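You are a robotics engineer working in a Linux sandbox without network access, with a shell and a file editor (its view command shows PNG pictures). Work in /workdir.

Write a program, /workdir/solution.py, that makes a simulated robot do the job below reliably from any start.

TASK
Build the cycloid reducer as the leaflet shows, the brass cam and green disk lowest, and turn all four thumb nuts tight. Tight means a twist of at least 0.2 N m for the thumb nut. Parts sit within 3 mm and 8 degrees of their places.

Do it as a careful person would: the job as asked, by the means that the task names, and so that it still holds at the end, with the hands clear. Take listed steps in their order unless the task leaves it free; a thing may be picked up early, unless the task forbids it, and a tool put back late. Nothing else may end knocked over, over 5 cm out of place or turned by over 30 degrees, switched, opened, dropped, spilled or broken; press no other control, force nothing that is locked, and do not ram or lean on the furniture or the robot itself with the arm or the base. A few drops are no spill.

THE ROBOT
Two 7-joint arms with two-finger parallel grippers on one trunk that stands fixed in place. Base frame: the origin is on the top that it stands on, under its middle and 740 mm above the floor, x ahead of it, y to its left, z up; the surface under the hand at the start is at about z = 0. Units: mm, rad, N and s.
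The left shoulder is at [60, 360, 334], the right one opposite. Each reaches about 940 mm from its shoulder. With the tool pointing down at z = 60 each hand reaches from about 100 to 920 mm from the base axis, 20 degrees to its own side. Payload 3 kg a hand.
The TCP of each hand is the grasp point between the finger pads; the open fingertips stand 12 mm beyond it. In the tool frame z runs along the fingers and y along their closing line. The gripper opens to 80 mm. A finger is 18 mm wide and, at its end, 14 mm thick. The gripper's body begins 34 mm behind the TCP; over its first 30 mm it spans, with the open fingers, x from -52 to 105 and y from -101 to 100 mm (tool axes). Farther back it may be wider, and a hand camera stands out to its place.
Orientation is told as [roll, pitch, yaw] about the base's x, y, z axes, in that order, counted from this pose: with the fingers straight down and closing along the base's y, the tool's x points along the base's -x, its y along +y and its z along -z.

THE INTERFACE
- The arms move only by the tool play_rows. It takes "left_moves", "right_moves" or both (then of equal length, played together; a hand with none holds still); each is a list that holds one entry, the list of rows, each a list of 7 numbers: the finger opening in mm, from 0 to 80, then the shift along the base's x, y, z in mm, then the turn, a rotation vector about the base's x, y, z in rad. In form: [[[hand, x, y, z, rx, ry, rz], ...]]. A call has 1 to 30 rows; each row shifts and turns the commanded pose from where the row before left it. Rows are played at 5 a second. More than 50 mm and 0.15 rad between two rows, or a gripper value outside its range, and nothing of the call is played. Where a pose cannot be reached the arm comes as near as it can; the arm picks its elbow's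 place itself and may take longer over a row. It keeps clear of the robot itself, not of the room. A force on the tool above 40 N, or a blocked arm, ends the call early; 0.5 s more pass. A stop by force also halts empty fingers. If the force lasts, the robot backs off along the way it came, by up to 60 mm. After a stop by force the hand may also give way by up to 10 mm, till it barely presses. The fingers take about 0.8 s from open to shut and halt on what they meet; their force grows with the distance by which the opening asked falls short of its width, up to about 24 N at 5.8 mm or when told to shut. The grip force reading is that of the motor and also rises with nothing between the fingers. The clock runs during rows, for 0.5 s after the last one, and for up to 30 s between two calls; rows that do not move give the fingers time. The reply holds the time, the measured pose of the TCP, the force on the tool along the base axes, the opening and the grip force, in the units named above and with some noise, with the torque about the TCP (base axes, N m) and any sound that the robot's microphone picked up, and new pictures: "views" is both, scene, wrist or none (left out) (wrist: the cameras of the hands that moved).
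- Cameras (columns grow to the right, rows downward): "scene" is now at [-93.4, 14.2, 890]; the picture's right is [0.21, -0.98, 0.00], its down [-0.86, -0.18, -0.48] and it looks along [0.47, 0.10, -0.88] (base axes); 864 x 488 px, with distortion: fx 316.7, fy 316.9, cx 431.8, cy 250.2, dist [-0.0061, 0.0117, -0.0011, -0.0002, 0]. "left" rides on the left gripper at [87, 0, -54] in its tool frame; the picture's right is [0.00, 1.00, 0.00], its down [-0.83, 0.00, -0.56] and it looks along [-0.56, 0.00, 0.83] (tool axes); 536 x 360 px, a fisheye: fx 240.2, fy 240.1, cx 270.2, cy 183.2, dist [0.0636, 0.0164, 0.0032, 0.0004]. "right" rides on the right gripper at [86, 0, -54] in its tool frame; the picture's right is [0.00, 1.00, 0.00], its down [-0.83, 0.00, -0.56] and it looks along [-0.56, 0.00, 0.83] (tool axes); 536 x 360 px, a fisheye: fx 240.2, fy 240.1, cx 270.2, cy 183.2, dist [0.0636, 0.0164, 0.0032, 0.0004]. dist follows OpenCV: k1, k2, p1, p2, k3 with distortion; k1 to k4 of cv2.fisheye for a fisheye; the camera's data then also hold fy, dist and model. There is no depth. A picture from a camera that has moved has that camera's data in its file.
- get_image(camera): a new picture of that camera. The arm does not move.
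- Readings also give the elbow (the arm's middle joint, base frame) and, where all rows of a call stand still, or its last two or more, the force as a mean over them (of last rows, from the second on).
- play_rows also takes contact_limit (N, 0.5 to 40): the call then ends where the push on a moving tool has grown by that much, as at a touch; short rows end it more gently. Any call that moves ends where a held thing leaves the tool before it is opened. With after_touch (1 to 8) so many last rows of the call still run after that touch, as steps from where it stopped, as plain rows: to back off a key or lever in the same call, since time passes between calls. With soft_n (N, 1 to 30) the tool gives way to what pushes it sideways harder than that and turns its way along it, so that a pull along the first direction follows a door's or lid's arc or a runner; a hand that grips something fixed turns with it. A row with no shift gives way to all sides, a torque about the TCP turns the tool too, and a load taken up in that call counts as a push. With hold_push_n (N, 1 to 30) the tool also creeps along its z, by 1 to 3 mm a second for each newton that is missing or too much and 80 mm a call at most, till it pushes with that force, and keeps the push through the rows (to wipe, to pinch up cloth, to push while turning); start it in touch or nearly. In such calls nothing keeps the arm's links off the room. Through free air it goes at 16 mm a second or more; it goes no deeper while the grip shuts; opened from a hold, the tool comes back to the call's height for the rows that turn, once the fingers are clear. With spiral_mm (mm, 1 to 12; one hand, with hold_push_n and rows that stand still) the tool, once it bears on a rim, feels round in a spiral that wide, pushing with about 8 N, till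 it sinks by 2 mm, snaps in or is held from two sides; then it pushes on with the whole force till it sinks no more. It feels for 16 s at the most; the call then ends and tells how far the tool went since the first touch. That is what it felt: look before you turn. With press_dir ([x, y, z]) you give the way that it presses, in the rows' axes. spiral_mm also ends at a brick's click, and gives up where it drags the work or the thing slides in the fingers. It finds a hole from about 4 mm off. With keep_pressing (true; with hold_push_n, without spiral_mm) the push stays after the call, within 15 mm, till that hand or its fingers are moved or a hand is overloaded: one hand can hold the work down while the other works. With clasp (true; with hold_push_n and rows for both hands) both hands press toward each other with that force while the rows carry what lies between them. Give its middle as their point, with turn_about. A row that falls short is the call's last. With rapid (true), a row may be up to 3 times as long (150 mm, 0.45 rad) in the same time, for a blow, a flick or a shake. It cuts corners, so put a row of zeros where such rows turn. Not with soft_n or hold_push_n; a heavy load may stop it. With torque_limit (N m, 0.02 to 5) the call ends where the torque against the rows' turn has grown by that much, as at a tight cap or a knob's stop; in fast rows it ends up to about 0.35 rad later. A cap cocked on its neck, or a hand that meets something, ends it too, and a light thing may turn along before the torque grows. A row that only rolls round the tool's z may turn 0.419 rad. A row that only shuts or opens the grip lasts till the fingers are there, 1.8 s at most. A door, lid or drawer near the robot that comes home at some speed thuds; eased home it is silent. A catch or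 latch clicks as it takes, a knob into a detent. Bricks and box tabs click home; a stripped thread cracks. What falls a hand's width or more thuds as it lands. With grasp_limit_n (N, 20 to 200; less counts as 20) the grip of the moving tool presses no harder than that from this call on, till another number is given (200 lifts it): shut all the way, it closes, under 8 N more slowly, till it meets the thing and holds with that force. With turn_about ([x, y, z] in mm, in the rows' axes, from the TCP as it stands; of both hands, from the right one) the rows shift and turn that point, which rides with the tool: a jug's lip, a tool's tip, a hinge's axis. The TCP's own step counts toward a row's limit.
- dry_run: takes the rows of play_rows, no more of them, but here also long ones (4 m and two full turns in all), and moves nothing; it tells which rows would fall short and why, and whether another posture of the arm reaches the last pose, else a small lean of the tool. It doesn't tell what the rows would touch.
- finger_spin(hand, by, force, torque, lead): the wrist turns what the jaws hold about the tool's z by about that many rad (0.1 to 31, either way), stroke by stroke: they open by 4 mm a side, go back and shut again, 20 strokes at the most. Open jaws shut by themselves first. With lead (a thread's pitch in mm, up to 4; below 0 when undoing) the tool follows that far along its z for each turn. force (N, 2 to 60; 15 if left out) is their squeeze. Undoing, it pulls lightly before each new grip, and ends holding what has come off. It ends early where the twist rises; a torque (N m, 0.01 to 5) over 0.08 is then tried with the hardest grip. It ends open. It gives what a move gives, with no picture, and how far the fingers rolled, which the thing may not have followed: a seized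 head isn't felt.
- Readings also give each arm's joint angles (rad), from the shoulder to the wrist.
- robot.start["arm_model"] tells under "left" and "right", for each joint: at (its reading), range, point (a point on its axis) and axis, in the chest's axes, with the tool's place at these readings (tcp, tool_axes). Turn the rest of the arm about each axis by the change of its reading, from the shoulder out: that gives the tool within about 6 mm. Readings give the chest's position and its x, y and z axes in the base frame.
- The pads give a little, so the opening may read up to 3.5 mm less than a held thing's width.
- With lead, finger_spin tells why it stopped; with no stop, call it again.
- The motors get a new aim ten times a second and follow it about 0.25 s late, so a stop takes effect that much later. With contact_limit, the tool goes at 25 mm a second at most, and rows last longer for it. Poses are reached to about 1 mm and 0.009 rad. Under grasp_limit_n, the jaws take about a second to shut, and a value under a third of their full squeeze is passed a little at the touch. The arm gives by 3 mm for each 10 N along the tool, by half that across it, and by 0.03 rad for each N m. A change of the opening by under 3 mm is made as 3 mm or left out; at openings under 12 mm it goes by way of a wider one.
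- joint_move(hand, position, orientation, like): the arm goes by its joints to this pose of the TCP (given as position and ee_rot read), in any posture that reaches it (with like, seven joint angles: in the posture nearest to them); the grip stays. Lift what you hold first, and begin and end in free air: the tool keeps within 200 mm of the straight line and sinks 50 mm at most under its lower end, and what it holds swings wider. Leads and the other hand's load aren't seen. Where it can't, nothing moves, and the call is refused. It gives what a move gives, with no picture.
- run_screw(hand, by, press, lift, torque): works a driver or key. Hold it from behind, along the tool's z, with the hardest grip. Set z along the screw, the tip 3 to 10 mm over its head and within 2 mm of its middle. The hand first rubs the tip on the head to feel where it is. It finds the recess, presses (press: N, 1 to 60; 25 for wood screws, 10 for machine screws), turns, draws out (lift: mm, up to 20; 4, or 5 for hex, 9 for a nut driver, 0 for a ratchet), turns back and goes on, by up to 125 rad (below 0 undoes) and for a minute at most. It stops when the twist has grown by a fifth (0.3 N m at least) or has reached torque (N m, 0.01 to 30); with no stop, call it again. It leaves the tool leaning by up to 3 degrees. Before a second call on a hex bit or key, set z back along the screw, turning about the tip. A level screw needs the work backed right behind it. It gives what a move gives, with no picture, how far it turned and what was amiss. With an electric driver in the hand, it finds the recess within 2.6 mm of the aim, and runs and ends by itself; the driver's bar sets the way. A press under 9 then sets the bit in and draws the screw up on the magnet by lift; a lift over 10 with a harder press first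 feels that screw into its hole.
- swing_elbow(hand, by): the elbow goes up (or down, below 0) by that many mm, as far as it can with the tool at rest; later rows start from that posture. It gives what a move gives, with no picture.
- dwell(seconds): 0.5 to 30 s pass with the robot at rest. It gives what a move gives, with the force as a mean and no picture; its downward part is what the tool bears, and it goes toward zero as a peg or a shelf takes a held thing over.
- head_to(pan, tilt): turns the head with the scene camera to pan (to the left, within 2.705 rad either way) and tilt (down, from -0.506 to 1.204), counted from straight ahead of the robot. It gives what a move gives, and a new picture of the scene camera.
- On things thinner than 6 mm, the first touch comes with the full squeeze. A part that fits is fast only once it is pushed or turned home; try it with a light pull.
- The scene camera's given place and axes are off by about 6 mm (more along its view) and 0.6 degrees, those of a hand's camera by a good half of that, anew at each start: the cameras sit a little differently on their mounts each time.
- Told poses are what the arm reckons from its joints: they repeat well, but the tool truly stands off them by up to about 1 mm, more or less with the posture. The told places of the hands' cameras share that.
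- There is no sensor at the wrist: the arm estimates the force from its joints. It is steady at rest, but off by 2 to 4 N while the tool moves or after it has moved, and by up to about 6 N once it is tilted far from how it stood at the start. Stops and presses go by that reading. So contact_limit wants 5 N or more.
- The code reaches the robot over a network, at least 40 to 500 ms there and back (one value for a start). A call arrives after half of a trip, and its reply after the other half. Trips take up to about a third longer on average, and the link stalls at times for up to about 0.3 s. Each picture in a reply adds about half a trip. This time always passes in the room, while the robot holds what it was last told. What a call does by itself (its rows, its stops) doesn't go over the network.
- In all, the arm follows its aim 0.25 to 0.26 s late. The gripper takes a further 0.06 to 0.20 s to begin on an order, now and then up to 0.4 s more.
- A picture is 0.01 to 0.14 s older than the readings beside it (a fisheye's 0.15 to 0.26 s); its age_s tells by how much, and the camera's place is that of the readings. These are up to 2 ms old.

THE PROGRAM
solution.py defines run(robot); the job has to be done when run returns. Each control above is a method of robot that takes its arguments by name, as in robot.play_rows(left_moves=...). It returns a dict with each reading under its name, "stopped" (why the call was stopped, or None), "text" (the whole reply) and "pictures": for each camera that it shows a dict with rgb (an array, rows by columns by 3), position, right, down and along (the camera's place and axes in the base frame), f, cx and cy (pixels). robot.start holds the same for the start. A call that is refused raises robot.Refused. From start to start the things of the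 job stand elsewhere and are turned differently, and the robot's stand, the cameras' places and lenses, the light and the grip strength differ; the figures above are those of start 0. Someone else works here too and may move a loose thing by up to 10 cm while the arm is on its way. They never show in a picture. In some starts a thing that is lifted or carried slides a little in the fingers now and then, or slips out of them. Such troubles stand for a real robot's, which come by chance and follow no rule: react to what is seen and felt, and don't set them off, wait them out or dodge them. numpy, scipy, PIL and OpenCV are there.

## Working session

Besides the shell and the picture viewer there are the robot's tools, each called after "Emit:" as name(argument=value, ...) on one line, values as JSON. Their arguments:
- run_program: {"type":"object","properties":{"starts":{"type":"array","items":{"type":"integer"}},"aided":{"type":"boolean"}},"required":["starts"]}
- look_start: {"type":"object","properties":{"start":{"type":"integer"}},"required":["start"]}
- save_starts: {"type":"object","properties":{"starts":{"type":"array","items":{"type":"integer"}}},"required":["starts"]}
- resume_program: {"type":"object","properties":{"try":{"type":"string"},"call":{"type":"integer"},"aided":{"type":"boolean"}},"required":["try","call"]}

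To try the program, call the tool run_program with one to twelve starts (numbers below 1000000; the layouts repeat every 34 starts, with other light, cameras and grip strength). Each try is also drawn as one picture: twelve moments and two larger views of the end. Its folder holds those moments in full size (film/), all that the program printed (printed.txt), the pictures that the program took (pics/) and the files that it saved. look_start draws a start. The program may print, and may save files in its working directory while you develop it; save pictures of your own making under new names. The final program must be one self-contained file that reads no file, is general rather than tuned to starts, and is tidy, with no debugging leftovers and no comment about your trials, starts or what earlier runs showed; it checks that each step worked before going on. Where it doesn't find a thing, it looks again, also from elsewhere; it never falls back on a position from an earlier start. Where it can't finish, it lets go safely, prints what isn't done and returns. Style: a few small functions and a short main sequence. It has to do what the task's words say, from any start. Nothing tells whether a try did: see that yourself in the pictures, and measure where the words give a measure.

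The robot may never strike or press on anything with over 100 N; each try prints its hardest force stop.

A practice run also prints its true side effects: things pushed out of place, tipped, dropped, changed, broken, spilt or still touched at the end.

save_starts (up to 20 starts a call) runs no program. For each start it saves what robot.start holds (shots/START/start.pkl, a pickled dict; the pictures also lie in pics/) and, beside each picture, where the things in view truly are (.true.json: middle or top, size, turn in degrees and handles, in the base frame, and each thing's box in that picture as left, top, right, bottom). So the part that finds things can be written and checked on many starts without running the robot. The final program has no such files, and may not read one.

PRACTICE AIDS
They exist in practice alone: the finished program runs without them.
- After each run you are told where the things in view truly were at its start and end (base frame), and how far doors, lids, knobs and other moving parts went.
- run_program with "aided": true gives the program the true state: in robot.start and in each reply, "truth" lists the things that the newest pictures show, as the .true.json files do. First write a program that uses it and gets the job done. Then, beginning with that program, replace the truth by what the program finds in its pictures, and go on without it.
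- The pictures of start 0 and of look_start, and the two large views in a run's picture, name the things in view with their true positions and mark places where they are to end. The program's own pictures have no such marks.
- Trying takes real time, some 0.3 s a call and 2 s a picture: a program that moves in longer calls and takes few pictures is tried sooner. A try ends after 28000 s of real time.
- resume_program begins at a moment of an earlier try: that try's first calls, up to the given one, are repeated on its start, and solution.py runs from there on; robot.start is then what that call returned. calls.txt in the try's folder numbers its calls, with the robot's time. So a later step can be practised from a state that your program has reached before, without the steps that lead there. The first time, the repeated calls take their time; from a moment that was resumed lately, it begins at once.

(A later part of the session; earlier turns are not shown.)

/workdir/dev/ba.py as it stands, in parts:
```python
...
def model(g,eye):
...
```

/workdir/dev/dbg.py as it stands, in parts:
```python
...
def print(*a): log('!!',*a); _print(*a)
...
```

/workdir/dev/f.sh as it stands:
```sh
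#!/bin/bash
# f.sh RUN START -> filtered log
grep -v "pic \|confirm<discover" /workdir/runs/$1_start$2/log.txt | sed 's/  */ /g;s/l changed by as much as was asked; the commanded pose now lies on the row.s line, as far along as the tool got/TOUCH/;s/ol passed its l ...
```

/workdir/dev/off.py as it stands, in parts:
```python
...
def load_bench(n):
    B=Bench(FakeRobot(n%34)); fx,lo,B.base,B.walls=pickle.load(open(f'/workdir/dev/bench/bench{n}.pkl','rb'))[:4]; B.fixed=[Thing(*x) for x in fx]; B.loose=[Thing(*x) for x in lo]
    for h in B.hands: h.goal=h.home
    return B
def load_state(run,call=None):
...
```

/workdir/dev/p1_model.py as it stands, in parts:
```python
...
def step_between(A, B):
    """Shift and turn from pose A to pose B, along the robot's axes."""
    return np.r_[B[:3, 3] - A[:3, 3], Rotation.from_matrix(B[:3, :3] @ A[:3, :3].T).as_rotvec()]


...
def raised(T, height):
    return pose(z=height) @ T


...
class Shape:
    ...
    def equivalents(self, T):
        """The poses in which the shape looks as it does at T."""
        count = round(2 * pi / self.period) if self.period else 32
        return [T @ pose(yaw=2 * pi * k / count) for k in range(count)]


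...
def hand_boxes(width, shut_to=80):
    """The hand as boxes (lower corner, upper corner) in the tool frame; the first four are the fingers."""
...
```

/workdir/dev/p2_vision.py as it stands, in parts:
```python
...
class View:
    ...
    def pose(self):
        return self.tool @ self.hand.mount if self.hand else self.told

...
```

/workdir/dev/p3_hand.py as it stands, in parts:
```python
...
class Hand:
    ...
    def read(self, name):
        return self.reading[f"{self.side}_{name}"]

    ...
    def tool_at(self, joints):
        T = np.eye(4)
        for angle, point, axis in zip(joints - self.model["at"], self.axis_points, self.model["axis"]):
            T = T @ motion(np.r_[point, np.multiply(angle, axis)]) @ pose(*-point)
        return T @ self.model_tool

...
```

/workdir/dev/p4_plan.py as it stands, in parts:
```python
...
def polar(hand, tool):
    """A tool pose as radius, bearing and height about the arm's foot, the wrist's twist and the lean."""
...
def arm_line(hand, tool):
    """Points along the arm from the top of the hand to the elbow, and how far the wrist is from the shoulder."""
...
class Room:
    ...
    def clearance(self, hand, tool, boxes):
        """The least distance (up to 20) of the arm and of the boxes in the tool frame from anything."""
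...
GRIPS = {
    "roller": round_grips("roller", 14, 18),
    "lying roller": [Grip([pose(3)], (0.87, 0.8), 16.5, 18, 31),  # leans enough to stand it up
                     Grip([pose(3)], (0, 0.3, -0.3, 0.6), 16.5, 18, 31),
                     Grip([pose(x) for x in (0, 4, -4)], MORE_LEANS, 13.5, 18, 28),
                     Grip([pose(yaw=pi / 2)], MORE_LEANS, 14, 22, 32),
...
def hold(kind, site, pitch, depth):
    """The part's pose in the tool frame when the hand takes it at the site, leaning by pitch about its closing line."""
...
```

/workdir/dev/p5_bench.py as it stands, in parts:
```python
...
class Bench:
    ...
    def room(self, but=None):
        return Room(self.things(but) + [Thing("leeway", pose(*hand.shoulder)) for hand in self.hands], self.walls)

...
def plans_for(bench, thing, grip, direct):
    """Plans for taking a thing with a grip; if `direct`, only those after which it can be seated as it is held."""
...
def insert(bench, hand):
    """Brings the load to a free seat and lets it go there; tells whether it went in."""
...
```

```bash
cd /workdir; dev/f.sh 040 20 | awk '/install BRASS/{i++} i>=1' | grep -v "close_in\|joint_move" | head -60 | cut -c1-260; echo; echo =====; dev/f.sh 040 7 | awk '/install BRASS/{i++} i>=1' | grep -v "close_in" | head -60 | cut -c1-260
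```

```text
 > install BRASS CAM call 313
 > grasp left brass cam [273.9 19.8 -0. ] polar [401.8 -57.9 14.5 -22.4 -0. -0. ] call 315
 feel_to [-0.8 -0. 0.5 0.1 -0.1 -0.2] l [ 273.1 19.6 50. ] F [-1.4 2.5 -1.4] w 43.2 el 2 
 feel_to [-0.5 -0.1 -0.1 0.1 -0.1 0.2] l [ 273.7 20.3 24.4] F [-0.3 1.4 -0.6] w 43.2 el 2 
 feel_to [-0.4 0.2 0.3 0.1 -0.1 0.2] l [ 273.8 20.6 14.8] F [ 0.3 0.8 -1.2] w 43.2 el 2 
 grip l [ 273.9 20.7 15.1] F [ 0.9 1.5 -0.1] w 29.2 el 2 
 fit inspect brass cam 0.88 [-0.1 -0.5 -0.6 -0. 0.4 0.9] at [-0. 0. 15.7]
 best_of inspect brass cam [41]/79
 fit inspect brass cam 0.84 [ 0.3 -0. -0.3 -0. -0.6 0.2] at [-0.3 -0. 16. ]
 > put_aside call 326
 feel_to [-0.3 -0.5 3.9 -0.1 0. -0.3] l [ 239.7 9.9 15. ] F [-0.8 1. 0.1] w 29.2 el 10 TOUCH
 > install BRASS CAM call 332
 > grasp left brass cam [ 240. 10.3 0. ] polar [393.4 -62.8 14.5 5.6 -0. 0. ] call 334
 feel_to [ 0.2 -0.3 0.5 0.1 0.2 -0. ] l [ 240. 8.8 50. ] F [ 0.3 0.6 0.5] w 43.2 el 8 
 feel_to [ 0. 0.2 0.7 0.2 0.1 -0.4] l [ 240.2 9.8 25.2] F [-0.4 1.2 -0.5] w 43.2 el 7 
 feel_to [ 0.1 -0.2 0.1 0.2 0.1 -0.4] l [ 240.3 9.4 14.6] F [-0.6 0.1 -0.7] w 43.2 el 7 
 grip l [ 240.3 9.4 14.7] F [-0.3 -0.5 -0.6] w 29.4 el 7 
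 fit inspect brass cam 0.89 [ 0. 0.1 -0.7 -0.1 0.4 -0.7] at [ 0.2 -0. 15.4]
 best_of inspect brass cam [39]/79
 fit inspect brass cam 0.92 [ 0.3 0. -0.2 0. -0.3 -0.2] at [-0.2 -0. 15.6]
 > put_aside call 345
 feel_to [ 0.3 0. 4.1 0.3 0.2 -0.2] l [ 240.3 10.5 14.8] F [-0.8 -0.1 -1.2] w 29.4 el 9 TOUCH
 > install BRASS CAM call 351
 > grasp left brass cam [ 240. 10.3 0. ] polar [393.4 -62.8 14.5 5.6 -0. 0. ] call 353
 feel_to [-0.2 0.7 -0.4 0.1 0.1 0. ] l [ 240.5 10.8 49.1] F [-0.7 0.9 -1.4] w 43.4 el 9 
 feel_to [-0.3 0.5 -0.5 0.2 0.1 -0.2] l [ 240.7 10.8 24. ] F [ 0. 0. -0.2] w 43.4 el 7 
 feel_to [-0.2 0.5 -0.2 0.1 0. -0.2] l [ 240.8 10.8 14.3] F [-1. 1.3 -0.8] w 43.4 el 6 
 grip l [ 240.8 10.8 14.3] F [-1.1 1.3 -0.7] w 29.4 el 6 
 fit inspect brass cam 0.91 [-0.1 -0.3 -0.8 0.1 0.3 -0.2] at [-0.3 -0. 15.1]
 best_of inspect brass cam [41]/79
 fit inspect brass cam 0.87 [ 0.4 0. -0.3 0. -0.3 -0.2] at [-0.7 -0. 15.4]
 > put_aside call 364
 feel_to [ 0.1 0.2 3.6 0.1 0.1 -0.2] l [ 240.3 11.2 14.1] F [-0.2 1.5 -1.5] w 29.4 el 10 TOUCH
 > install BRASS CAM call 370
 > grasp left brass cam [ 240. 10.3 0. ] polar [393.4 -62.8 14.5 5.6 -0. 0. ] call 372
 feel_to [-0.7 0.6 0.3 0.3 0.1 -0.3] l [ 240.2 10.8 49.8] F [-0.1 0.2 0.7] w 43.4 el 10 
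 feel_to [-0.5 0.2 0. 0.3 0.1 -0.2] l [ 240.5 10.9 24.5] F [-0.2 0.2 -0.1] w 43.4 el 12 
 feel_to [-0.5 0.2 0.3 0.3 0.1 -0.2] l [ 240.5 10.9 14.8] F [-0.2 1.1 0.7] w 43.4 el 11 
 grip l [ 240.5 10.9 14.8] F [-0.4 1.2 0.6] w 29.4 el 11 
 fit inspect brass cam 0.86 [-0.1 -0.5 -0.6 0.1 0.3 -2. ] at [-0.1 0.1 15.4]
 best_of inspect brass cam [39]/79
 fit inspect brass cam 0.91 [ 0.2 0. -0.2 0.1 -0.3 -0.6] at [-0.3 0.1 15.6]
 > put_aside call 383
 feel_to [ 0.1 -0.3 4.4 0.2 -0. 0.1] l [ 240.1 10.1 15.1] F [-0.3 1. 1.4] w 28.8 el 11 TOUCH
 > install BRASS CAM call 389
 > grasp left brass cam [ 240. 10.3 0. ] polar [393.4 -62.8 14.5 5.6 -0. 0. ] call 391
 feel_to [-0.3 0.4 0.3 0.3 0.2 -0.2] l [ 240.3 10.3 49.8] F [ 0.9 1.9 0.7] w 43.8 el 7 
 feel_to [ 0.1 0.4 0.1 0.3 0.2 -0. ] l [ 241. 10.7 24.6] F [ 0.1 0.7 0.3] w 43.8 el 5 
 feel_to [ 0.2 0.6 0.3 0.3 0.2 -0. ] l [ 241.1 10.9 14.8] F [-0.3 0.8 0.3] w 43.8 el 5 
 grip l [ 241.1 10.9 15. ] F [-0.2 0.8 1.1] w 29.2 el 5 
 fit inspect brass cam 0.88 [-0. -0.1 -0.7 -0.3 0.3 1.9] at [-0.7 -0.1 15.7]
 best_of inspect brass cam [41]/79
 fit inspect brass cam 0.91 [ 0.3 -0. -0.3 -0.1 -0.5 0.2] at [-1. -0.1 16. ]
 > put_aside call 402
 feel_to [ 0.2 0.4 4.2 0.1 0.1 -0.4] l [ 240.5 11.5 15.3] F [-0.5 1. -0.5] w 29.2 el 13 TOUCH
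 > install BRASS CAM call 408
 > grasp left brass cam [ 240. 10.3 0. ] polar [393.4 -62.8 14.5 5.6 -0. 0. ] call 410
 feel_to [-0.6 0.5 0.2 0.1 0.1 0.1] l [ 240.2 10.5 49.7] F [ 1.4 -0.5 0.7] w 43.2 el 11 
 feel_to [ 0.1 0.4 -0.3 0.1 0.1 -0.3] l [ 241.2 11. 24.2] F [ 0.8 0. -0.6] w 43.2 el 14 
 feel_to [-0.4 0.5 0.3 0.1 0.1 -0.3] l [ 240.7 11.1 14.8] F [ 1.1 1.7 0.5] w 43.2 el 14 

=====
 > install BRASS CAM call 301
 joint_move left [0.663, 0.431, 0.545, 2.086, -0.344, 0.714, -0.339] None
 joint_move left [0.927, 0.386, 0.276, 2.094, -0.168, 0.686, -0.457] None
 joint_move left [1.166, 0.37, 0.033, 2.098, -0.024, 0.677, -0.555] None
 > grasp left brass cam [ 201.1 -117.6 -0. ] polar [497.7 -73.6 16.3 119.7 13.8 -3.8] call 305
 feel_to [-0. 0.4 -0.6 0. -0.1 -0. ] l [ 193.5 -116.5 50. ] F [-0.2 0.6 -1. ] w 43.0 el 34 
 feel_to [ 0.5 -0.3 -0.3 0. -0.1 -0.1] l [ 199.7 -117.2 26. ] F [-0.2 1.8 -1.1] w 43.0 el 40 
 feel_to [ 0.7 -0.1 -0.4 0. -0.1 -0.1] l [ 199.9 -117. 15.9] F [ 0.1 1.5 -0.9] w 43.0 el 41 
 grip l [ 199.9 -117. 16. ] F [ 0.1 1.7 -0.6] w 28.8 el 41 
 fit inspect brass cam 0.85 [ 0.3 -0.4 -0.4 0.3 0.2 -0.8] at [ 3.4 0. 16.1]
 best_of inspect brass cam [40]/79
 fit inspect brass cam 0.88 [ 0.2 -0.2 -0.1 0. -0. -0.6] at [ 3.1 0. 16.3]
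 > put_aside call 316
 joint_move left [1.299, 0.414, -0.002, 2.37, -0.695, 0.389, 1.997] None
 feel_to [ 0.7 -0.2 4.3 0.1 -0. -0. ] l [ 281. 31. 15.9] F [-0.6 1.1 -0.2] w 28.8 el 76 TOUCH
 > install BRASS CAM call 323
 joint_move left [-0.033, 0.37, 0.709, 2.766, -0.693, -0.005, -0.522] None
 joint_move left [0.726, 0.436, -0.044, 2.36, -2.311, -0.344, 1.199] None
 reaches NO choose [ 280. 30.1 14.5] fall short: row 5, 6, 7 (row 5: joint 6, 7 at its end (1 is at the shoulder); short by 7.0 mm and 0.087 rad; another pos l [ 282.2 38.4 60.4] F [-0.6 0.1
 reaches NO choose [ 280. 30.1 14.5] fall short: row 9, 10, 11, 12, 13, 14, 15, 16, 17, 18, 19, 20, 21, 22, 23 (row 9: joint 6, 7 at its end (1 is at the sho l [ 282.2 38.4 60.4] F [-0.6 0.1
 reaches NO choose [ 280.4 29.2 16.4] fall short: row 3, 4, 5, 6, 7, 8 (row 3: joint 6, 7 at its end (1 is at the shoulder); short by 7.0 mm and 0.07 rad; ano l [ 282.2 38.4 60.4] F [-0.6 0.
 reaches NO choose [ 280.8 30.7 16.4] fall short: row 6 (row 6: joint 5, 6 at its end (1 is at the shoulder); short by 9.0 mm and 0.087 rad; another posture o l [ 282.2 38.4 60.4] F [-0.6 0.
 reaches NO choose [ 280.3 29.4 17.3] fall short: row 2, 3, 4, 5, 6, 7, 8 (row 2: joint 6, 7 at its end (1 is at the shoulder); short by 5.0 mm and 0.052 rad; l [ 282.2 38.4 60.4] F [-0.6 0.
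 reaches NO choose [ 279.5 29.2 16.4] fall short: row 3, 4, 5, 6 (row 3: joint 5, 6 at its end (1 is at the shoulder); short by 12.0 mm and 0.105 rad; another l [ 282.2 38.4 60.4] F [-0.6 0.
 reaches NO choose [ 310.3 -151.9 93.8] fall short: row 3, 4, 5, 6, 7 (row 3: joint 6, 7 at its end (1 is at the shoulder); short by 27.0 mm and 0.035 rad; anot l [ 282.2 38.4 60.4] F [-0.6 
 reaches NO choose [ 280.8 30.7 16.4] fall short: row 8, 9, 10, 11, 12, 13, 14, 15, 16, 17, 18, 19, 20, 21 (row 8: joint 6, 7 at its end (1 is at the shoulder l [ 282.2 38.4 60.4] F [-0.6 0.
 move FAILED <follow l [ 349.1 82.9 163.5] F [-1. 0.2 -0.4] w 39.8 el 124 
!! Trying again: the left hand did not get to its place.
 > install BRASS CAM call 335
 reaches NO choose [ 280. 30.1 14.5] fall short: row 1, 2, 3, 4, 5, 6 (row 1: joint 5, 6, 7 at its end (1 is at the shoulder); short by 24.0 mm and 0.087 rad l [ 349.1 82.9 163.5] F [-1. 0.2
 reaches NO choose [ 280. 30.1 14.5] fall short: row 2, 3, 4, 5, 6, 7, 8, 9, 10, 11, 12, 13, 14, 15, 16, 17, 18, 19, 20, 21, 22 (row 2: joint 6, 7 at its end l [ 349.1 82.9 163.5] F [-1. 0.2
 reaches NO choose [ 280.4 29.2 16.4] fall short: row 1, 2, 3, 4, 5, 6 (row 1: joint 5, 6, 7 at its end (1 is at the shoulder); short by 26.0 mm and 0.14 rad; l [ 349.1 82.9 163.5] F [-1. 0.
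 reaches NO choose [ 280.8 30.7 16.4] fall short: row 4, 5, 6, 7 (row 4: joint 5, 6 at its end (1 is at the shoulder); short by 10.0 mm and 0.14 rad; another l [ 349.1 82.9 163.5] F [-1. 0.2
 reaches NO choose [ 280.3 29.4 17.3] fall short: row 1, 2, 3, 4, 5, 6, 7 (row 1: joint 5, 6, 7 at its end (1 is at the shoulder); short by 23.0 mm and 0.14 r l [ 349.1 82.9 163.5] F [-1. 0.
 reaches NO choose [ 279.5 29.2 16.4] fall short: row 1, 2, 3, 4, 5 (row 1: joint 5, 6, 7 at its end (1 is at the shoulder); short by 29.0 mm and 0.192 rad; a l [ 349.1 82.9 163.5] F [-1. 0.
 reaches NO choose [ 310.3 -151.9 93.8] fall short: row 2, 3, 4, 5, 6, 7, 8 (row 2: joint 6, 7 at its end (1 is at the shoulder); short by 24.0 mm and 0.017 rad l [ 349.1 82.9 163.5] F [-1. 
 move FAILED <follow l [ 350.1 84.8 164.6] F [-0.8 0.2 -1. ] w 39.8 el 124 
!! Trying again: the left hand did not get to its place.
 > install BRASS CAM call 344
 reaches NO choose [ 280. 30.1 14.5] fall short: row 1, 2, 3, 4, 5, 6 (row 1: joint 5, 6, 7 at its end (1 is at the shoulder); short by 25.0 mm and 0.087 rad l [ 350.1 84.8 164.6] F [-0.8 0.
 reaches NO choose [ 280. 30.1 14.5] fall short: row 2, 3, 4, 5, 6, 7, 8, 9, 10, 11, 12, 13, 14, 15, 16, 17, 18, 19, 20, 21, 22 (row 2: joint 6, 7 at its end l [ 350.1 84.8 164.6] F [-0.8 0.
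 reaches NO choose [ 280.4 29.2 16.4] fall short: row 1, 2, 3, 4, 5, 6 (row 1: joint 5, 6, 7 at its end (1 is at the shoulder); short by 27.0 mm and 0.14 rad; l [ 350.1 84.8 164.6] F [-0.8 0
 reaches NO choose [ 280.8 30.7 16.4] fall short: row 4, 5, 6, 7 (row 4: joint 5, 6 at its end (1 is at the shoulder); short by 6.0 mm and 0.105 rad; another l [ 350.1 84.8 164.6] F [-0.8 0.
 reaches NO choose [ 280.3 29.4 17.3] fall short: row 1, 2, 3, 4, 5, 6, 7 (row 1: joint 5, 6, 7 at its end (1 is at the shoulder); short by 23.0 mm and 0.14 r l [ 350.1 84.8 164.6] F [-0.8 0
 reaches NO choose [ 279.5 29.2 16.4] fall short: row 1, 2, 3, 4, 5 (row 1: joint 5, 6, 7 at its end (1 is at the shoulder); short by 30.0 mm and 0.192 rad; a l [ 350.1 84.8 164.6] F [-0.8 0
 reaches NO choose [ 310.3 -151.9 93.8] fall short: row 2, 3, 4, 5, 6, 7, 8 (row 2: joint 6, 7 at its end (1 is at the shoulder); short by 24.0 mm and 0.017 rad l [ 350.1 84.8 164.6] F [-0.8
 move FAILED <follow l [ 351.7 86.8 166.4] F [-0.4 -0.2 -0.9] w 39.8 el 124 
!! Trying again: the left hand did not get to its place.
 > install BRASS CAM call 353
 reaches NO choose [ 280. 30.1 14.5] fall short: row 1, 2, 3, 4, 5, 6 (row 1: joint 5, 6, 7 at its end (1 is at the shoulder); short by 25.0 mm and 0.087 rad l [ 351.7 86.8 166.4] F [-0.4 -0
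 reaches NO choose [ 280. 30.1 14.5] fall short: row 2, 3, 4, 5, 6, 7, 8, 9, 10, 11, 12, 13, 14, 15, 16, 17, 18, 19, 20, 21, 22 (row 2: joint 6, 7 at its end l [ 351.7 86.8 166.4] F [-0.4 -0
 reaches NO choose [ 280.4 29.2 16.4] fall short: row 1, 2, 3, 4, 5, 6 (row 1: joint 5, 6, 7 at its end (1 is at the shoulder); short by 27.0 mm and 0.14 rad; l [ 351.7 86.8 166.4] F [-0.4 -
 reaches NO choose [ 280.8 30.7 16.4] fall short: row 4, 5, 6, 7 (row 4: joint 5, 6 at its end (1 is at the shoulder); short by 7.0 mm and 0.105 rad; another l [ 351.7 86.8 166.4] F [-0.4 -0
 reaches NO choose [ 280.3 29.4 17.3] fall short: row 1, 2, 3, 4, 5, 6, 7 (row 1: joint 5, 6, 7 at its end (1 is at the shoulder); short by 24.0 mm and 0.14 r l [ 351.7 86.8 166.4] F [-0.4 -
 reaches NO choose [ 279.5 29.2 16.4] fall short: row 1, 2, 3, 4, 5 (row 1: joint 5, 6, 7 at its end (1 is at the shoulder); short by 30.0 mm and 0.192 rad; a l [ 351.7 86.8 166.4] F [-0.4 -
 reaches NO choose [ 310.3 -151.9 93.8] fall short: row 2, 3, 4, 5, 6, 7, 8 (row 2: joint 6, 7 at its end (1 is at the shoulder); short by 25.0 mm and 0.017 rad l [ 351.7 86.8 166.4] F [-0.4
 move FAILED <follow l [ 354. 88.9 168.6] F [-0.6 -0.6 -0.2] w 39.8 el 124 
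!! Trying again: the left hand did not get to its place.
 > install BRASS CAM call 362
 reaches NO choose [ 280. 30.1 14.5] fall short: row 1, 2, 3, 4, 5, 6 (row 1: joint 5, 6, 7 at its end (1 is at the shoulder); short by 26.0 mm and 0.087 rad l [ 354. 88.9 168.6] F [-0.6 -0.
```

```bash
cd /workdir/dev; cat > /tmp/t.py <<'E'
import sys; sys.path.insert(0,'/workdir/dev')
from off import *
B=load_state('040_start20',351); th=[t for t in B.loose if t.kind=='brass cam'][0]
print(B.hands[0].model['range'],B.hands[1].model['range'])
ps=plans_for(B,th,GRIPS['brass cam'][0],True)
for p in ps[:12]:
    e=p.ends[0]; a=p.picks[0]; print(a.hand.side,round(p.cost,1),round(a.cost,1),round(e.cost,1),polar(e.hand,e.tool),B.room().clearance(e.hand,e.tool,hand_boxes(40)))
print(len(ps))
e=ps[0].ends[0]
for dz in (0,-.5,-1,-1.5): print(dz,B.room().clearance(e.hand,raised(e.tool,dz),hand_boxes(40)))
E
python3 /tmp/t.py
```

```text
[[-2.86234, 2.86234], [-1.72788, 1.72788], [-2.86234, 2.86234], [0.10472, 3.03687], [-2.86234, 2.86234], [-0.57596, 3.12414], [-3.64774, 2.07694]] [[-2.86234, 2.86234], [-1.72788, 1.72788], [-2.86234, 2.86234], [0.10472, 3.03687], [-2.86234, 2.86234], [-0.57596, 3.12414], [-3.64774, 2.07694]]
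left 6.4 0.0 6.2 [570.58  -1.12  92.63   0.33  -0.     0.  ] 1.0086821474853735
left 8.1 0.5 5.9 [571.46  -1.12  94.48   0.33   0.11   0.22] 1.6040386149949102
left 8.6 0.5 6.4 [571.43  -1.12  94.48   0.25   0.13   0.22] 1.1014279201558637
left 8.9 0.8 6.5 [569.7   -1.12  94.48   0.33  -0.11  -0.22] 1.0166908017838954
left 9.0 0.8 6.6 [571.42  -1.12  94.48   1.33  -0.13   0.21] 1.47971565491833
left 9.6 1.7 6.2 [569.9   -1.12  94.48  -1.55   0.18  -0.17] 2.088763601823878
left 10.1 1.5 7.0 [570.01  -1.12  94.48   1.73   0.2   -0.15] 1.4667433331479929
right 10.6 0.5 7.2 [325.68   0.69  94.48  -0.25  -0.13   0.21] 1.0273322983147182
left 12.0 2.6 6.2 [569.91  -1.12  95.47  -2.15   0.1   -0.49] 2.14827465533312
left 12.6 2.6 6.9 [570.21  -1.12  95.47  -1.35   0.42  -0.27] 2.0727672343689747
right 14.5 1.2 8.9 [324.86   0.69  95.47   0.75  -0.5    0.02] 2.14827465533312
11
0 1.0086821474853735
-0.5 1.0086821474853735
-1 1.0086821474853735
-1.5 1.0
```

```bash
cd /workdir; dev/f.sh 040 2 | grep -B3 -A3 "did not get\|HIT" | cut -c1-260; W=330 dev/f.sh 040 2 | tail -32 | cut -c1-250; cat dev/t_exh.py dev/t_map.py
```

```text
 < survey cpu 27
 > install ROLLER call 78
 > grasp left roller [ 204.5 -112.7 0. ] polar [ 492.6 -73.1 22.8 -106.9 13.5 -25.3] call 86
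 move FAILED <follow l [ 236.5 -103.3 135.5] F [-1.3 0.8 3.8] w 31.0 el 15 HIT 40 N 
!! Trying again: the left hand did not get to its place.
 > install ROLLER call 88
 joint_move left [0.0, -0.337, 0.0, 1.841, -0.002, 1.635, -0.002] None
 > grasp right roller [ 204.5 -112.7 0. ] polar [286.9 60.1 22.8 29.9 -27.7 7.5] call 93
 grip r [ 398.3 -614.1 19.5] F [ 0.4 0.1 -0.9] w 17.3 el 39 
 fit inspect roller 0.76 [-0.5 -0.1 -0.3 0.1 0.1 -0. ] at [ 0.4 -0.1 19.8]
 joint_move right [-0.644, 0.276, 0.0, 2.627, 0.003, 0.244, -0.84] None
 fit inspect roller 0.78 [ 0.7 0. -0.2 -0. -0.9 -0. ] at [-0.2 -0. 20. ]
 fit true_seat BASE 0.67 [ 1.2 -0.6 0.1 0. 0. 0. ] at [ 311.4 -150.3 0.1]
 feel_to [ 0.6 0.5 19.5 0. -0. -0.1] r [ 351.4 -189.6 119.6] F [ 0.9 1. -1.9] w 17.3 el 26 TOUCH
 press_in r [ 350. -189.6 97.7] F [ 0.9 1.2 -0.7] w 17.3 el 10 SANK
 best_of check_seat roller [0]/9
 fit check_seat roller 0.78 [ 0. 0.1 0. 0.4 -0.6 0.1] at [ 350.7 -190.2 78.1]
 > install ROLLER call 299
 joint_move right [-0.003, -0.333, 0.002, 1.838, 0.002, 1.637, -0.007] None
 reaches NO choose [ 170.9 -318.8 22.5] fall short: row 21, 22, 23, 24 (row 21: the arm is stretched; short by 13.0 mm and 0.017 rad; no clear posture reaches t l [ 499.9 360.8 560.3] F [-0.6 -0.6 0.8] w 25.2 el 0 
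 reaches NO choose [ 174.9 -315.7 22.4] fall short: row 22, 23 (row 22: the arm would meet the robot's body; short by 39.0 mm and 0.0 rad; no clear posture reac l [ 499.9 360.8 560.3] F [-0.6 -0.6 0.8] w 25.2 el 0 
 reaches NO choose [ 175.5 -318.4 22.4] fall short: row 22, 23 (row 22: the arm would meet the robot's body; short by 49.0 mm and 0.0 rad; no clear posture reac l [ 499.9 360.8 560.3] F [-0.6 -0.6 0.8] w 25.2 el 0 
 reaches NO choose [ 174.9 -321. 22.4] fall short: row 23, 24 (row 23: the arm would meet the robot's body; short by 63.0 mm and 0.0 rad; no clear posture reac l [ 499.9 360.8 560.3] F [-0.6 -0.6 0.8] w 25.2 el 0 
 reaches NO choose [ 170.3 -318. 22.8] fall short: row 22, 23 (row 22: the arm would meet the robot's body; short by 27.0 mm and 0.0 rad; no clear posture reac l [ 499.9 360.8 560.3] F [-0.6 -0.6 0.8] w 25.2 el 0 
 reaches NO choose [ 170.3 -318.7 22.8] fall short: row 23, 24 (row 23: the arm would meet the robot's body; short by 38.0 mm and 0.0 rad; no clear posture reac l [ 499.9 360.8 560.3] F [-0.6 -0.6 0.8] w 25.2 el 0 
 reaches NO choose [ 170. -317.4 22.8] fall short: row 22, 23 (row 22: the arm would meet the robot's body; short by 31.0 mm and 0.0 rad; no clear posture reac l [ 499.9 360.8 560.3] F [-0.6 -0.6 0.8] w 25.2 el 0 
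 reaches NO choose [ 165.1 -319.8 22.8] fall short: row 22, 23 (row 22: the arm would meet the robot's body; short by 37.0 mm and 0.0 rad; no clear posture reac l [ 499.9 360.8 560.3] F [-0.6 -0.6 0.8] w 25.2 el 0 
 reaches NO choose [ 164.8 -318.4 22.8] fall short: row 22, 23 (row 22: the arm would meet the robot's body; short by 45.0 mm and 0.0 rad; no clear posture reac l [ 499.9 360.8 560.3] F [-0.6 -0.6 0.8] w 25.2 el 0 
 reaches NO choose [ 172.5 -291.4 21.8] fall short: row 22, 23 (row 22: the arm would meet the robot's body; short by 66.0 mm and 0.0 rad; no clear posture reac l [ 499.9 360.8 560.3] F [-0.6 -0.6 0.8] w 25.2 el 0 
 reaches NO choose [ 177.7 -292.6 21.8] fall short: row 22, 23 (row 22: the arm would meet the robot's body; short by 51.0 mm and 0.0 rad; no clear posture reac l [ 499.9 360.8 560.3] F [-0.6 -0.6 0.8] w 25.2 el 0 
 reaches NO choose [ 167.2 -291.1 21.8] fall short: row 22, 23 (row 22: the arm would meet the robot's body; short by 67.0 mm and 0.0 rad; no clear posture reac l [ 499.9 360.8 560.3] F [-0.6 -0.6 0.8] w 25.2 el 0 
 reaches NO choose [ 162.3 -291.8 22.4] fall short: row 21, 22 (row 21: the arm would meet the robot's body; short by 45.0 mm and 0.0 rad; no clear posture reac l [ 499.9 360.8 560.3] F [-0.6 -0.6 0.8] w 25.2 el 0 
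 reaches NO choose [ 164.6 -291.6 22.8] fall short: row 22, 23 (row 22: the arm would meet the robot's body; short by 22.0 mm and 0.0 rad; no clear posture reac l [ 499.9 360.8 560.3] F [-0.6 -0.6 0.8] w 25.2 el 0 
 reaches NO choose [ 179.1 -343.8 22.7] fall short: row 23, 24 (row 23: the arm would meet the robot's body; short by 14.0 mm and 0.0 rad; no clear posture reac l [ 499.9 360.8 560.3] F [-0.6 -0.6 0.8] w 25.2 el 0 
 reaches NO choose [ 186.8 -338.3 22.4] fall short: row 22, 23 (row 22: the arm would meet the robot's body; short by 35.0 mm and 0.0 rad; no clear posture reac l [ 499.9 360.8 560.3] F [-0.6 -0.6 0.8] w 25.2 el 0 
 reaches NO choose [ 182.6 -341.5 22.4] fall short: row 23, 24 (row 23: the arm would meet the robot's body; short by 45.0 mm and 0.0 rad; no clear posture reac l [ 499.9 360.8 560.3] F [-0.6 -0.6 0.8] w 25.2 el 0 
 reaches NO choose [ 177.8 -343.8 22.4] fall short: row 23, 24 (row 23: the arm would meet the robot's body; short by 52.0 mm and 0.0 rad; no clear posture reac l [ 499.9 360.8 560.3] F [-0.6 -0.6 0.8] w 25.2 el 0 
 reaches NO choose [ 192. -332.4 21.8] fall short: row 22, 23 (row 22: the arm would meet the robot's body; short by 46.0 mm and 0.0 rad; no clear posture reac l [ 499.9 360.8 560.3] F [-0.6 -0.6 0.8] w 25.2 el 0 
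 reaches NO choose [ 170. -345.4 22.8] fall short: row 23, 24 (row 23: the arm would meet the robot's body; short by 37.0 mm and 0.0 rad; no clear posture reac l [ 499.9 360.8 560.3] F [-0.6 -0.6 0.8] w 25.2 el 0 
!! Not done: the roller cannot be reached. Still to fit: roller, brass cam, green disk, steel cam, yellow disk, flange, bearing, cover, nut, nut, nut, nut. No nut is tight yet.
from off import *
rng=np.random.default_rng(0)
for a in sys.argv[1:]:
    n,x,y=map(int,a.split(',')); B=load_bench(n); th=min(B.loose,key=lambda t:norm(t.pose[:2,3]-(x,y)))
    B.loose=[th]; room=B.room(th); near=room.points[norm(room.points[:,:2]-(x,y),axis=1)<330]; room.points=near
    R=th.shape.radius if th.kind!='lying roller' else 12
    offs={'centre':(0,2*R+8),'inner':(37-R,80),'outer':(57+R,80)}
    if th.kind=='bearing': offs.update(wall=(23,16),bore=(47,80),bore_far=(57,80))
    for name,(off,w) in offs.items():
        res=[]
        for k in range(7000):
            hand=B.hands[k%2]; pitch=rng.uniform(-.5,1); roll=0 if k%4<2 else rng.uniform(-.4,.4); s=rng.choice([-1,1]); yaw=rng.uniform(-pi,pi); fx=rng.uniform(-4,4); z=rng.uniform(2.5,max(th.shape.height-6,5))
            turned=pose(pitch=pitch)@pose(roll=roll)@DOWN
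            pad=apply(turned,grid([-9,9],[s*(w/2),s*(w/2+14)],[12])); low=pad[pad[:,2].argmin()]
            other=apply(turned,grid([-9,9],[-s*(w/2),-s*(w/2+14)],[12]))
            if other[:,2].min()-low[2]+z<1.5: continue
            T=pose(*th.pose[:2,3],0,yaw)@pose(-low[0]*.5+fx,-(s*off+ (low[1]-s*(w/2+7))*(roll!=0)),z-low[2])@turned
            c=room.strain(hand,T,hand_boxes(w),10)
            if c<np.inf: res.append((round(c,1),hand.side[0],round(pitch,2),round(roll,2),round(yaw,2),int(s),round(z),T[:3,3].round()))
        res.sort(key=lambda r:r[0]); flat=[r for r in res if r[3]==0]
        print(n,th.kind,name,len(res),len(flat),'|',*(flat[:2]),'|',*[r for r in res if r[3]][:1],flush=True)
from off import *
# top view map of a layout's bench: t_map.py N x0 x1 y0 y1
def draw(B,box,k=3,extra=()):
    x0,x1,y0,y1=box; im=np.full((int((x1-x0)*k),int((y1-y0)*k),3),255,'uint8')
    uv=lambda P:np.c_[(y1-P[:,1])*k,(x1-P[:,0])*k].astype(int)
    for t in B.things()+[Thing('leeway',pose(*h.shoulder)) for h in B.hands]:
        P=t.points; P=P[np.argsort(P[:,2])]
        for u,z in zip(uv(P),P[:,2]): cv2.circle(im,tuple(u),1,(0,0,255) if z>60 else (0,140,0) if z>12 else (200,120,0),-1)
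        cv2.putText(im,t.kind,tuple(uv(t.pose[None,:3,3])[0]),0,.4,(0,0,0))
    for T,w in extra:
        for b in hand_boxes(w):
            P=apply(T,grid(*b.T)); cv2.polylines(im,[cv2.convexHull(uv(P).astype('int32'))],True,(160,0,160))
    return im
if __name__=='__main__':
    ims=[]
    for a in sys.argv[1:]:
        n,x,y=map(int,a.split(',')); ims.append(draw(load_bench(n),(x-170,x+170,y-170,y+170),1.3))
    cv2.imwrite('/workdir/pics/a.png',np.hstack(ims))
```

```bash
cd /workdir; for s in 20 14; do dev/f.sh 040 $s | grep -B8 -A6 "HIT" | cut -c1-220; echo; done; grep -c "reaches NO" runs/040_*/log.txt;  grep -c "joint_move" runs/040_*/log.txt; grep -c "> put_aside" runs/040_*/log.txt
```

```text
 fit confirm<close_in brass cam 0.78 [ 0.3 0.1 -0. -0. 0. 0.3] at [241.1 10.6 -0. ]
 feel_to [ 0.1 0.4 -0.3 0.1 0.1 -0.3] l [ 241.2 11. 24.2] F [ 0.8 0. -0.6] w 43.2 el 14 
 feel_to [-0.4 0.5 0.3 0.1 0.1 -0.3] l [ 240.7 11.1 14.8] F [ 1.1 1.7 0.5] w 43.2 el 14 
 grip l [ 240.7 11.1 15.1] F [ 1. 1.6 1.3] w 29.2 el 14 
 fit inspect brass cam 0.88 [-0.1 -0.6 -0.7 -0.1 0.4 0.9] at [-0.3 -0.1 15.8]
 best_of inspect brass cam [39]/79
 fit inspect brass cam 0.90 [ 0.3 -0. -0.2 -0.1 -0.4 0.3] at [-0.6 -0. 16. ]
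 > put_aside call 421
 feel_to [ 0.4 -0.1 4.1 0.2 0.1 -0.5] l [ 240.6 10.7 15.1] F [-0.1 -0.2 -0.5] w 29.2 el 12 HIT 40 N 
 > install BRASS CAM call 427
 > grasp left brass cam [ 240. 10.3 0. ] polar [393.4 -62.8 14.5 5.6 -0. 0. ] call 429
 feel_to [-0.5 0.3 -0.1 0.1 -0. -0.1] l [ 240.4 10.2 49.4] F [ 0.1 1.5 -0.4] w 43.2 el 11 
 fit confirm<close_in brass cam 0.90 [ 0.1 0.2 -0. -0. -0. 0.1] at [241.2 10.7 -0. ]
 fit confirm<close_in brass cam 0.80 [ 0.4 0. -0. -0. 0. -0.9] at [241.2 10.3 -0. ]
 feel_to [-0.6 0.4 0.3 0.1 -0. 0.2] l [ 240.6 10.7 24.8] F [ 1. -0.1 -0.5] w 43.2 el 14 

 fit true_seat BASE 0.64 [-0.8 -0.4 0.2 0. 0.2 -0.1] at [309.1 -49.6 -0.2]
 feel_to [ 0. -0.2 14.5 0.2 -0.1 -0.2] r [308.6 -52.5 111.4] F [-0.3 -1.3 1.5] w 29.3 el 12 TOUCH
 press_in r [311.1 -52.9 105.1] F [-1.3 -1.2 0.5] w 29.3 el 13 SANK
 fit inspect brass cam 0.87 [ 0.1 -0.3 0.4 2.1 -1.1 1.3] at [-6.2 -0.2 17.6]
 best_of inspect brass cam [39]/79
 fit inspect brass cam 0.87 [ 0. 0.1 0.1 0.6 -0.3 1.2] at [-6.2 -0.2 17.5]
 fit true_seat BASE 0.60 [-0.6 -0.5 0.1 0. 0.1 -0.2] at [309.4 -49.7 -0.2]
 feel_to [ 0. -0. 15.3 -0. -0. 0.2] r [309.8 -52.8 111.7] F [-1. -2.5 0.6] w 29.3 el 13 TOUCH
 press_in r [311.6 -53.4 94.4] F [-0.6 -0.8 1.1] w 29.3 el 16 HIT 40 N 
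 best_of check_seat brass cam [0]/7
 fit check_seat brass cam 0.90 [-0.2 -0. 1.3 1. -0.5 0. ] at [309.6 -52.6 79.1]
 > install GREEN DISK call 320
 > grasp right green disk [309.4 169.7 -0. ] polar [611.9 63.3 17. 15.1 0. -0. ] call 322
 feel_to [ 0. 0.3 -1.2 0.1 0.2 0. ] r [ 335.9 185.6 50.8] F [-0.8 -0.8 1.6] w 46.4 el 32 
 fit confirm<close_in green disk 0.75 [ 0.2 -0.3 -0. 0. 0. 0. ] at [310.5 168.3 -0.1]

runs/040_start14/log.txt:9
runs/040_start2/log.txt:25
runs/040_start20/log.txt:0
runs/040_start3/log.txt:1
runs/040_start33/log.txt:33
runs/040_start34/log.txt:5
runs/040_start35/log.txt:2
runs/040_start44/log.txt:19
runs/040_start7/log.txt:137
runs/040_start9/log.txt:2
runs/040_start14/log.txt:52
runs/040_start2/log.txt:33
runs/040_start20/log.txt:32
runs/040_start3/log.txt:37
runs/040_start33/log.txt:76
runs/040_start34/log.txt:83
runs/040_start35/log.txt:52
runs/040_start44/log.txt:65
runs/040_start7/log.txt:58
runs/040_start9/log.txt:50
runs/040_start14/log.txt:1
runs/040_start2/log.txt:0
runs/040_start20/log.txt:21
runs/040_start3/log.txt:2
runs/040_start33/log.txt:2
runs/040_start34/log.txt:0
runs/040_start35/log.txt:2
runs/040_start44/log.txt:2
runs/040_start7/log.txt:1
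runs/040_start9/log.txt:0
```

```bash
cd /workdir/dev; cat > t_flip.py <<'E'
from off import *
rng=np.random.default_rng(0)
def ik(h,tool,seed):
    lo,hi=np.array(h.model['range']).T
    mid,half=(lo+hi)/2,(hi-lo)/2
    f=lambda q:np.r_[step_between(h.tool_at(q),tool)/(300,300,300,1,1,1)*30,0.3*q[2],2*np.maximum(0,abs(q-mid)-half+0.3)/0.3]
    r=least_squares(f,np.clip(seed,lo+.01,hi-.01),bounds=(lo,hi),max_nfev=60); return r.x,norm(r.fun[:6])*10,(half-abs(r.x-mid)).min()
for a in sys.argv[1:]:
    n,x,y=map(int,a.split(',')); B=load_bench(n); th=min(B.loose,key=lambda t:norm(t.pose[:2,3]-(x,y)))
    B.loose=[t for t in B.loose if t.part!='roller' or t is th]; room=B.room(th); h=min(B.hands,key=lambda h:norm(h.shoulder-(x,y)))
    room.walls=(9e9,-9e9); room.tall=cKDTree([(0,0,9e3)])
    for gi,g in enumerate(GRIPS[th.kind]):
        C=[]
        for site,p in product(g.sites,g.pitches):
            held=pose(y=g.drag)@hold(th.kind,site,p,g.depth)
            for T in th.shape.equivalents(th.pose):
                tool=T@inv(held); bx=hand_boxes(g.opening,g.width)
                c=room.clearance(h,tool,bx)
                if c>1: c=min([c]+[room.clearance(h,raised(tool,10)@pose(z=-b),bx) for b in (0,25,55,90)])
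                if c>1: C.append((c,p,tool))
        C.sort(key=lambda c:-c[0]); print(n,th.kind,'grip',gi,len(C),flush=True)
        for c,p,tool in C[:30:6]:
            P=polar(h,tool); best=[]
            for s in (1,-1):
                for q7 in (-2.5,0.5):
                    best.append(ik(h,tool,np.array([P[1],0.7,0,2.5,2.5*s,0.5,q7])))
            q,e,m=max(best,key=lambda b:b[2]-b[1]); print(f'   c {c:.1f} p {p:.2f}',P,'q',q,f'e {e:.1f} m {m:.2f}',flush=True)
E
python3 t_flip.py 2,169,-318 13,165,-401 > /tmp/o1 & python3 t_flip.py 18,141,-232 18,174,-298; wait; cat /tmp/o1; grep -h -o "short by[^)]*)" ../runs/038*/log.txt | sed 's/[0-9.]\+/N/g' | sort | uniq -c | sort -rn | head
```

```text
18 roller grip 0 0
18 roller grip 1 0
18 roller grip 2 0
18 roller grip 3 0
18 bearing grip 0 0
18 bearing grip 1 0
18 bearing grip 2 0
18 bearing grip 3 0
2 roller grip 0 3
   c 2.3 p 0.90 [118.47   0.35  22.49  -1.53   0.61   0.66] q [ 1.78  1.43 -1.09  2.82  1.42  2.   -0.72] e 1.4 m 0.22
2 roller grip 1 89
   c 12.7 p -0.48 [121.48   0.37  22.78   2.38  -0.01   0.48] q [ 0.75  0.61 -0.49  2.69 -2.59 -0.43 -0.68] e 3.7 m 0.14
   c 8.4 p -0.48 [123.96   0.36  22.78   2.29   0.03   0.48] q [ 0.67  0.61 -0.46  2.69 -2.59 -0.44 -0.63] e 3.8 m 0.14
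   c 7.0 p -0.48 [118.42   0.36  22.78   2.09   0.13   0.46] q [ 0.49  0.59 -0.38  2.71 -2.59 -0.42 -0.55] e 3.4 m 0.16
   c 6.8 p -0.48 [123.88   0.36  22.78   2.19   0.08   0.47] q [ 0.58  0.6  -0.42  2.69 -2.59 -0.43 -0.59] e 3.7 m 0.14
   c 6.4 p -0.48 [122.92   0.34  22.78   1.82   0.24   0.41] q [ 0.21  0.57 -0.26  2.71 -2.58 -0.4  -0.42] e 3.1 m 0.17
2 roller grip 2 61
   c 12.8 p -0.36 [132.66   0.55  22.38   1.81   0.19   0.31] q [ 0.39  0.49 -0.22  2.76 -2.57 -0.31 -0.41] e 0.6 m 0.27
   c 10.3 p -0.48 [123.07   0.59  22.78   1.97   0.18   0.44] q [ 0.6   0.58 -0.33  2.7  -2.59 -0.42 -0.48] e 3.4 m 0.16
   c 8.7 p -0.48 [130.83   0.56  22.78   1.9    0.21   0.43] q [ 0.52  0.58 -0.29  2.68 -2.59 -0.43 -0.44] e 3.6 m 0.15
   c 7.6 p -0.24 [132.26   0.55  21.78   1.81   0.13   0.2 ] q [ 0.29  0.41 -0.13  2.84 -2.58 -0.17 -0.4 ] e 1.8 m 0.20
   c 5.4 p -0.24 [129.71   0.56  21.78   1.8    0.13   0.2 ] q [ 0.29  0.4  -0.12  2.84 -2.58 -0.16 -0.4 ] e 1.9 m 0.19
2 roller grip 3 61
   c 12.7 p -0.48 [127.05   0.16  22.78   2.78  -0.2    0.44] q [ 0.18  0.58  0.31  2.69  2.59 -0.42  0.46] e 3.5 m 0.15
   c 8.1 p -0.48 [127.53   0.16  22.78   2.69  -0.16   0.45] q [ 0.09  0.59  0.35  2.69  2.59 -0.43  0.5 ] e 3.7 m 0.14
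   c 6.8 p -0.48 [119.26   0.14  22.78   2.61  -0.12   0.46] q [ 0.    0.59  0.38  2.71  2.59 -0.42  0.55] e 3.4 m 0.16
   c 6.5 p -0.36 [126.46   0.16  22.38   2.89  -0.18   0.31] q [ 0.32  0.49  0.23  2.78  2.57 -0.3   0.43] e 0.6 m 0.26
   c 5.3 p -0.36 [131.67   0.18  22.38   2.86  -0.17   0.31] q [ 0.31  0.49  0.24  2.76  2.57 -0.31  0.43] e 0.7 m 0.27
13 lying roller grip 0 0
13 lying roller grip 1 0
13 lying roller grip 2 4
   c 4.2 p -0.48 [118.39  -0.37  19.28   2.38  -0.01   0.48] q [-0.    0.62 -0.47  2.7  -2.59 -0.42 -0.69] e 3.3 m 0.16
13 lying roller grip 3 0
13 lying roller grip 4 4
   c 4.9 p -0.48 [120.73  -0.14  19.28   2.16   0.09   0.47] q [ 0.03  0.61 -0.39  2.69 -2.59 -0.42 -0.58] e 3.4 m 0.16
13 lying roller grip 5 4
   c 4.1 p -0.36 [121.79  -0.59  18.89   2.61  -0.09   0.35] q [-0.66  0.51  0.34  2.77  2.57 -0.3   0.59] e 0.5 m 0.27
13 lying roller grip 6 0
13 lying roller grip 7 0
```

```bash
cd /workdir/dev; python3 - <<'E'
s=open('t_flip.py').read()
s=s.replace("C.sort(key=lambda c:-c[0])","C.sort(key=lambda c:-arm_line(h,c[2])[1])").replace("C[:30:6]","C[:9:3]").replace("2.5*s,0.5,q7","0.3*s,0.8,q7").replace("c {c:.1f} p","st {arm_line(h,tool)[1]:.0f} c {c:.1f} p")
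open('t_flip2.py','w').write(s)
E
python3 t_flip2.py 2,169,-318 > /tmp/o1 & python3 t_flip2.py 13,165,-401; wait; cat /tmp/o1; python3 t_map.py 2,169,-318 13,165,-401 18,160,-270; ls ../runs/038*; cat x_probe.py | head -40
```

```text
13 lying roller grip 0 0
13 lying roller grip 1 0
13 lying roller grip 2 4
   st 163 c 4.2 p -0.48 [118.39  -0.37  19.28   2.38  -0.01   0.48] q [-0.69  0.62  0.46  2.7   2.59 -0.42  0.66] e 3.3 m 0.16
   st 141 c 3.1 p -0.36 [118.04  -0.37  18.89   2.38  -0.01   0.36] q [-0.62  0.52  0.42  2.78  2.57 -0.29  0.71] e 0.6 m 0.26
13 lying roller grip 3 0
13 lying roller grip 4 4
   st 164 c 4.9 p -0.48 [120.73  -0.14  19.28   2.16   0.09   0.47] q [-0.66  0.64  0.53  2.69  2.59 -0.42  0.77] e 3.4 m 0.16
   st 143 c 3.4 p -0.36 [120.39  -0.14  18.89   2.16   0.07   0.35] q [-0.58  0.53  0.5   2.77  2.57 -0.3   0.83] e 0.6 m 0.26
13 lying roller grip 5 4
   st 165 c 3.1 p -0.48 [122.12  -0.59  19.28   2.61  -0.12   0.47] q [-2.47  1.08  1.13  3.03 -1.57  1.37 -2.38] e 5.1 m 0.00
   st 143 c 4.1 p -0.36 [121.79  -0.59  18.89   2.61  -0.09   0.35] q [-0.66  0.51  0.34  2.77  2.57 -0.3   0.59] e 0.5 m 0.27
13 lying roller grip 6 0
13 lying roller grip 7 0
2 roller grip 0 3
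   st 245 c 1.7 p 0.90 [118.75   0.36  22.49  -1.34   0.47   0.77] q [ 1.87  1.43 -1.09  2.8   1.36  1.95 -0.78] e 1.0 m 0.24
2 roller grip 1 89
   st 239 c 2.1 p 0.84 [123.8    0.34  22.69  -1.22   0.35   0.76] q [ 1.96  1.43 -1.11  2.81  1.38  1.9  -0.8 ] e 1.3 m 0.22
   st 229 c 3.2 p 0.84 [122.54   0.32  22.69  -1.5    0.55   0.63] q [ 1.81  1.43 -1.11  2.84  1.45  1.98 -0.7 ] e 1.8 m 0.19
   st 223 c 3.3 p 0.84 [120.31   0.33  22.69  -1.61   0.62   0.57] q [ 1.78  1.43 -1.11  2.86  1.49  2.   -0.66] e 2.2 m 0.17
2 roller grip 2 61
   st 241 c 1.8 p 0.84 [120.57   0.14  22.69  -0.73  -0.05   0.84] q [-1.69  1.43  1.09  2.81 -1.32  1.8   0.93] e 1.2 m 0.23
   st 189 c 2.1 p 0.60 [137.79   0.23  22.97  -0.03  -0.41   0.44] q [-1.39  1.24  1.17  2.97 -1.57  1.69  0.55] e 4.0 m 0.07
   st 184 c 2.1 p 0.60 [137.33   0.23  22.97   0.07  -0.45   0.39] q [-1.32  1.15  1.18  2.98 -1.57  1.62  0.5 ] e 4.2 m 0.06
2 roller grip 3 61
   st 167 c 6.3 p -0.48 [131.99   0.18  22.78   2.86  -0.23   0.42] q [-1.58  1.06  1.17  3.03 -1.57  1.4  -2.52] e 5.0 m 0.01
   st 166 c 6.9 p -0.48 [125.07   0.15  22.78   2.6   -0.11   0.47] q [-1.76  1.14  1.15  3.03 -1.57  1.44 -2.38] e 5.1 m 0.01
   st 164 c 2.6 p -0.48 [122.61   0.14  22.78   2.51  -0.07   0.47] q [-1.82  1.15  1.14  3.04 -1.57  1.44 -2.34] e 5.1 m 0.00
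../runs/038_start0:
calls.txt
film
film.png
log.txt
pics
printed.txt
probe.pkl
solution.py

../runs/038_start10:
calls.txt
film
film.png
log.txt
pics
printed.txt
probe.pkl
solution.py

../runs/038_start18:
calls.txt
film
film.png
log.txt
pics
printed.txt
probe.pkl
solution.py

../runs/038_start4:
calls.txt
film
film.png
log.txt
pics
printed.txt
probe.pkl
solution.py


def main(robot):
    import pickle
    bench=Bench(robot); seed=int(abs(robot.start['right_position'][0]*10+robot.start['left_position'][1]*7))%100000; rng=np.random.default_rng(seed)
    for h in bench.hands: h.home=pose(500,h.shoulder[1],560)@DOWN
    for h in bench.hands: bench.park(h)
    room=bench.room(); out=[]
    while len(out)<900:
        foot=rng.integers(2); side=1 if foot==0 else -1
        hand=bench.hands[rng.integers(2)]; own=hand is bench.hands[foot]
        r,b=rng.uniform(85,215),rng.uniform(-1.0,1.7) if not own else rng.uniform(-1.7,1.7)
        xy=bench.hands[foot].shoulder+r*np.array([cos(b),-side*sin(b)])
        pitch=rng.uniform(-.45,.95); roll=rng.choice([0,0,rng.uniform(-.4,.4)]); w=float(rng.choice([30,80]))
        T=pose(*xy,rng.uniform(14,24),rng.uniform(-pi,pi))@pose(pitch=pitch)@pose(roll=roll)@DOWN
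        c=room.clearance(hand,T,hand_boxes(w)); st=arm_line(hand,T)[1]
        if c<-8 or st<225 or st>712 or abs(polar(hand,T)[3])>2.75: continue
        if c>=20 and st>260 and rng.random()<.5: continue
        hand.aim=w; hover=T@pose(z=-100)
        route=room.route(hand,hover)
        if not route: continue
        ok=hand.reaches(route+[T@pose(z=-50),T])
        out.append((hand.side,foot,T,w,c,st,ok,robot.last_dry))
        if len(out)%50==0: pickle.dump(out,open('probe.pkl','wb'))
```

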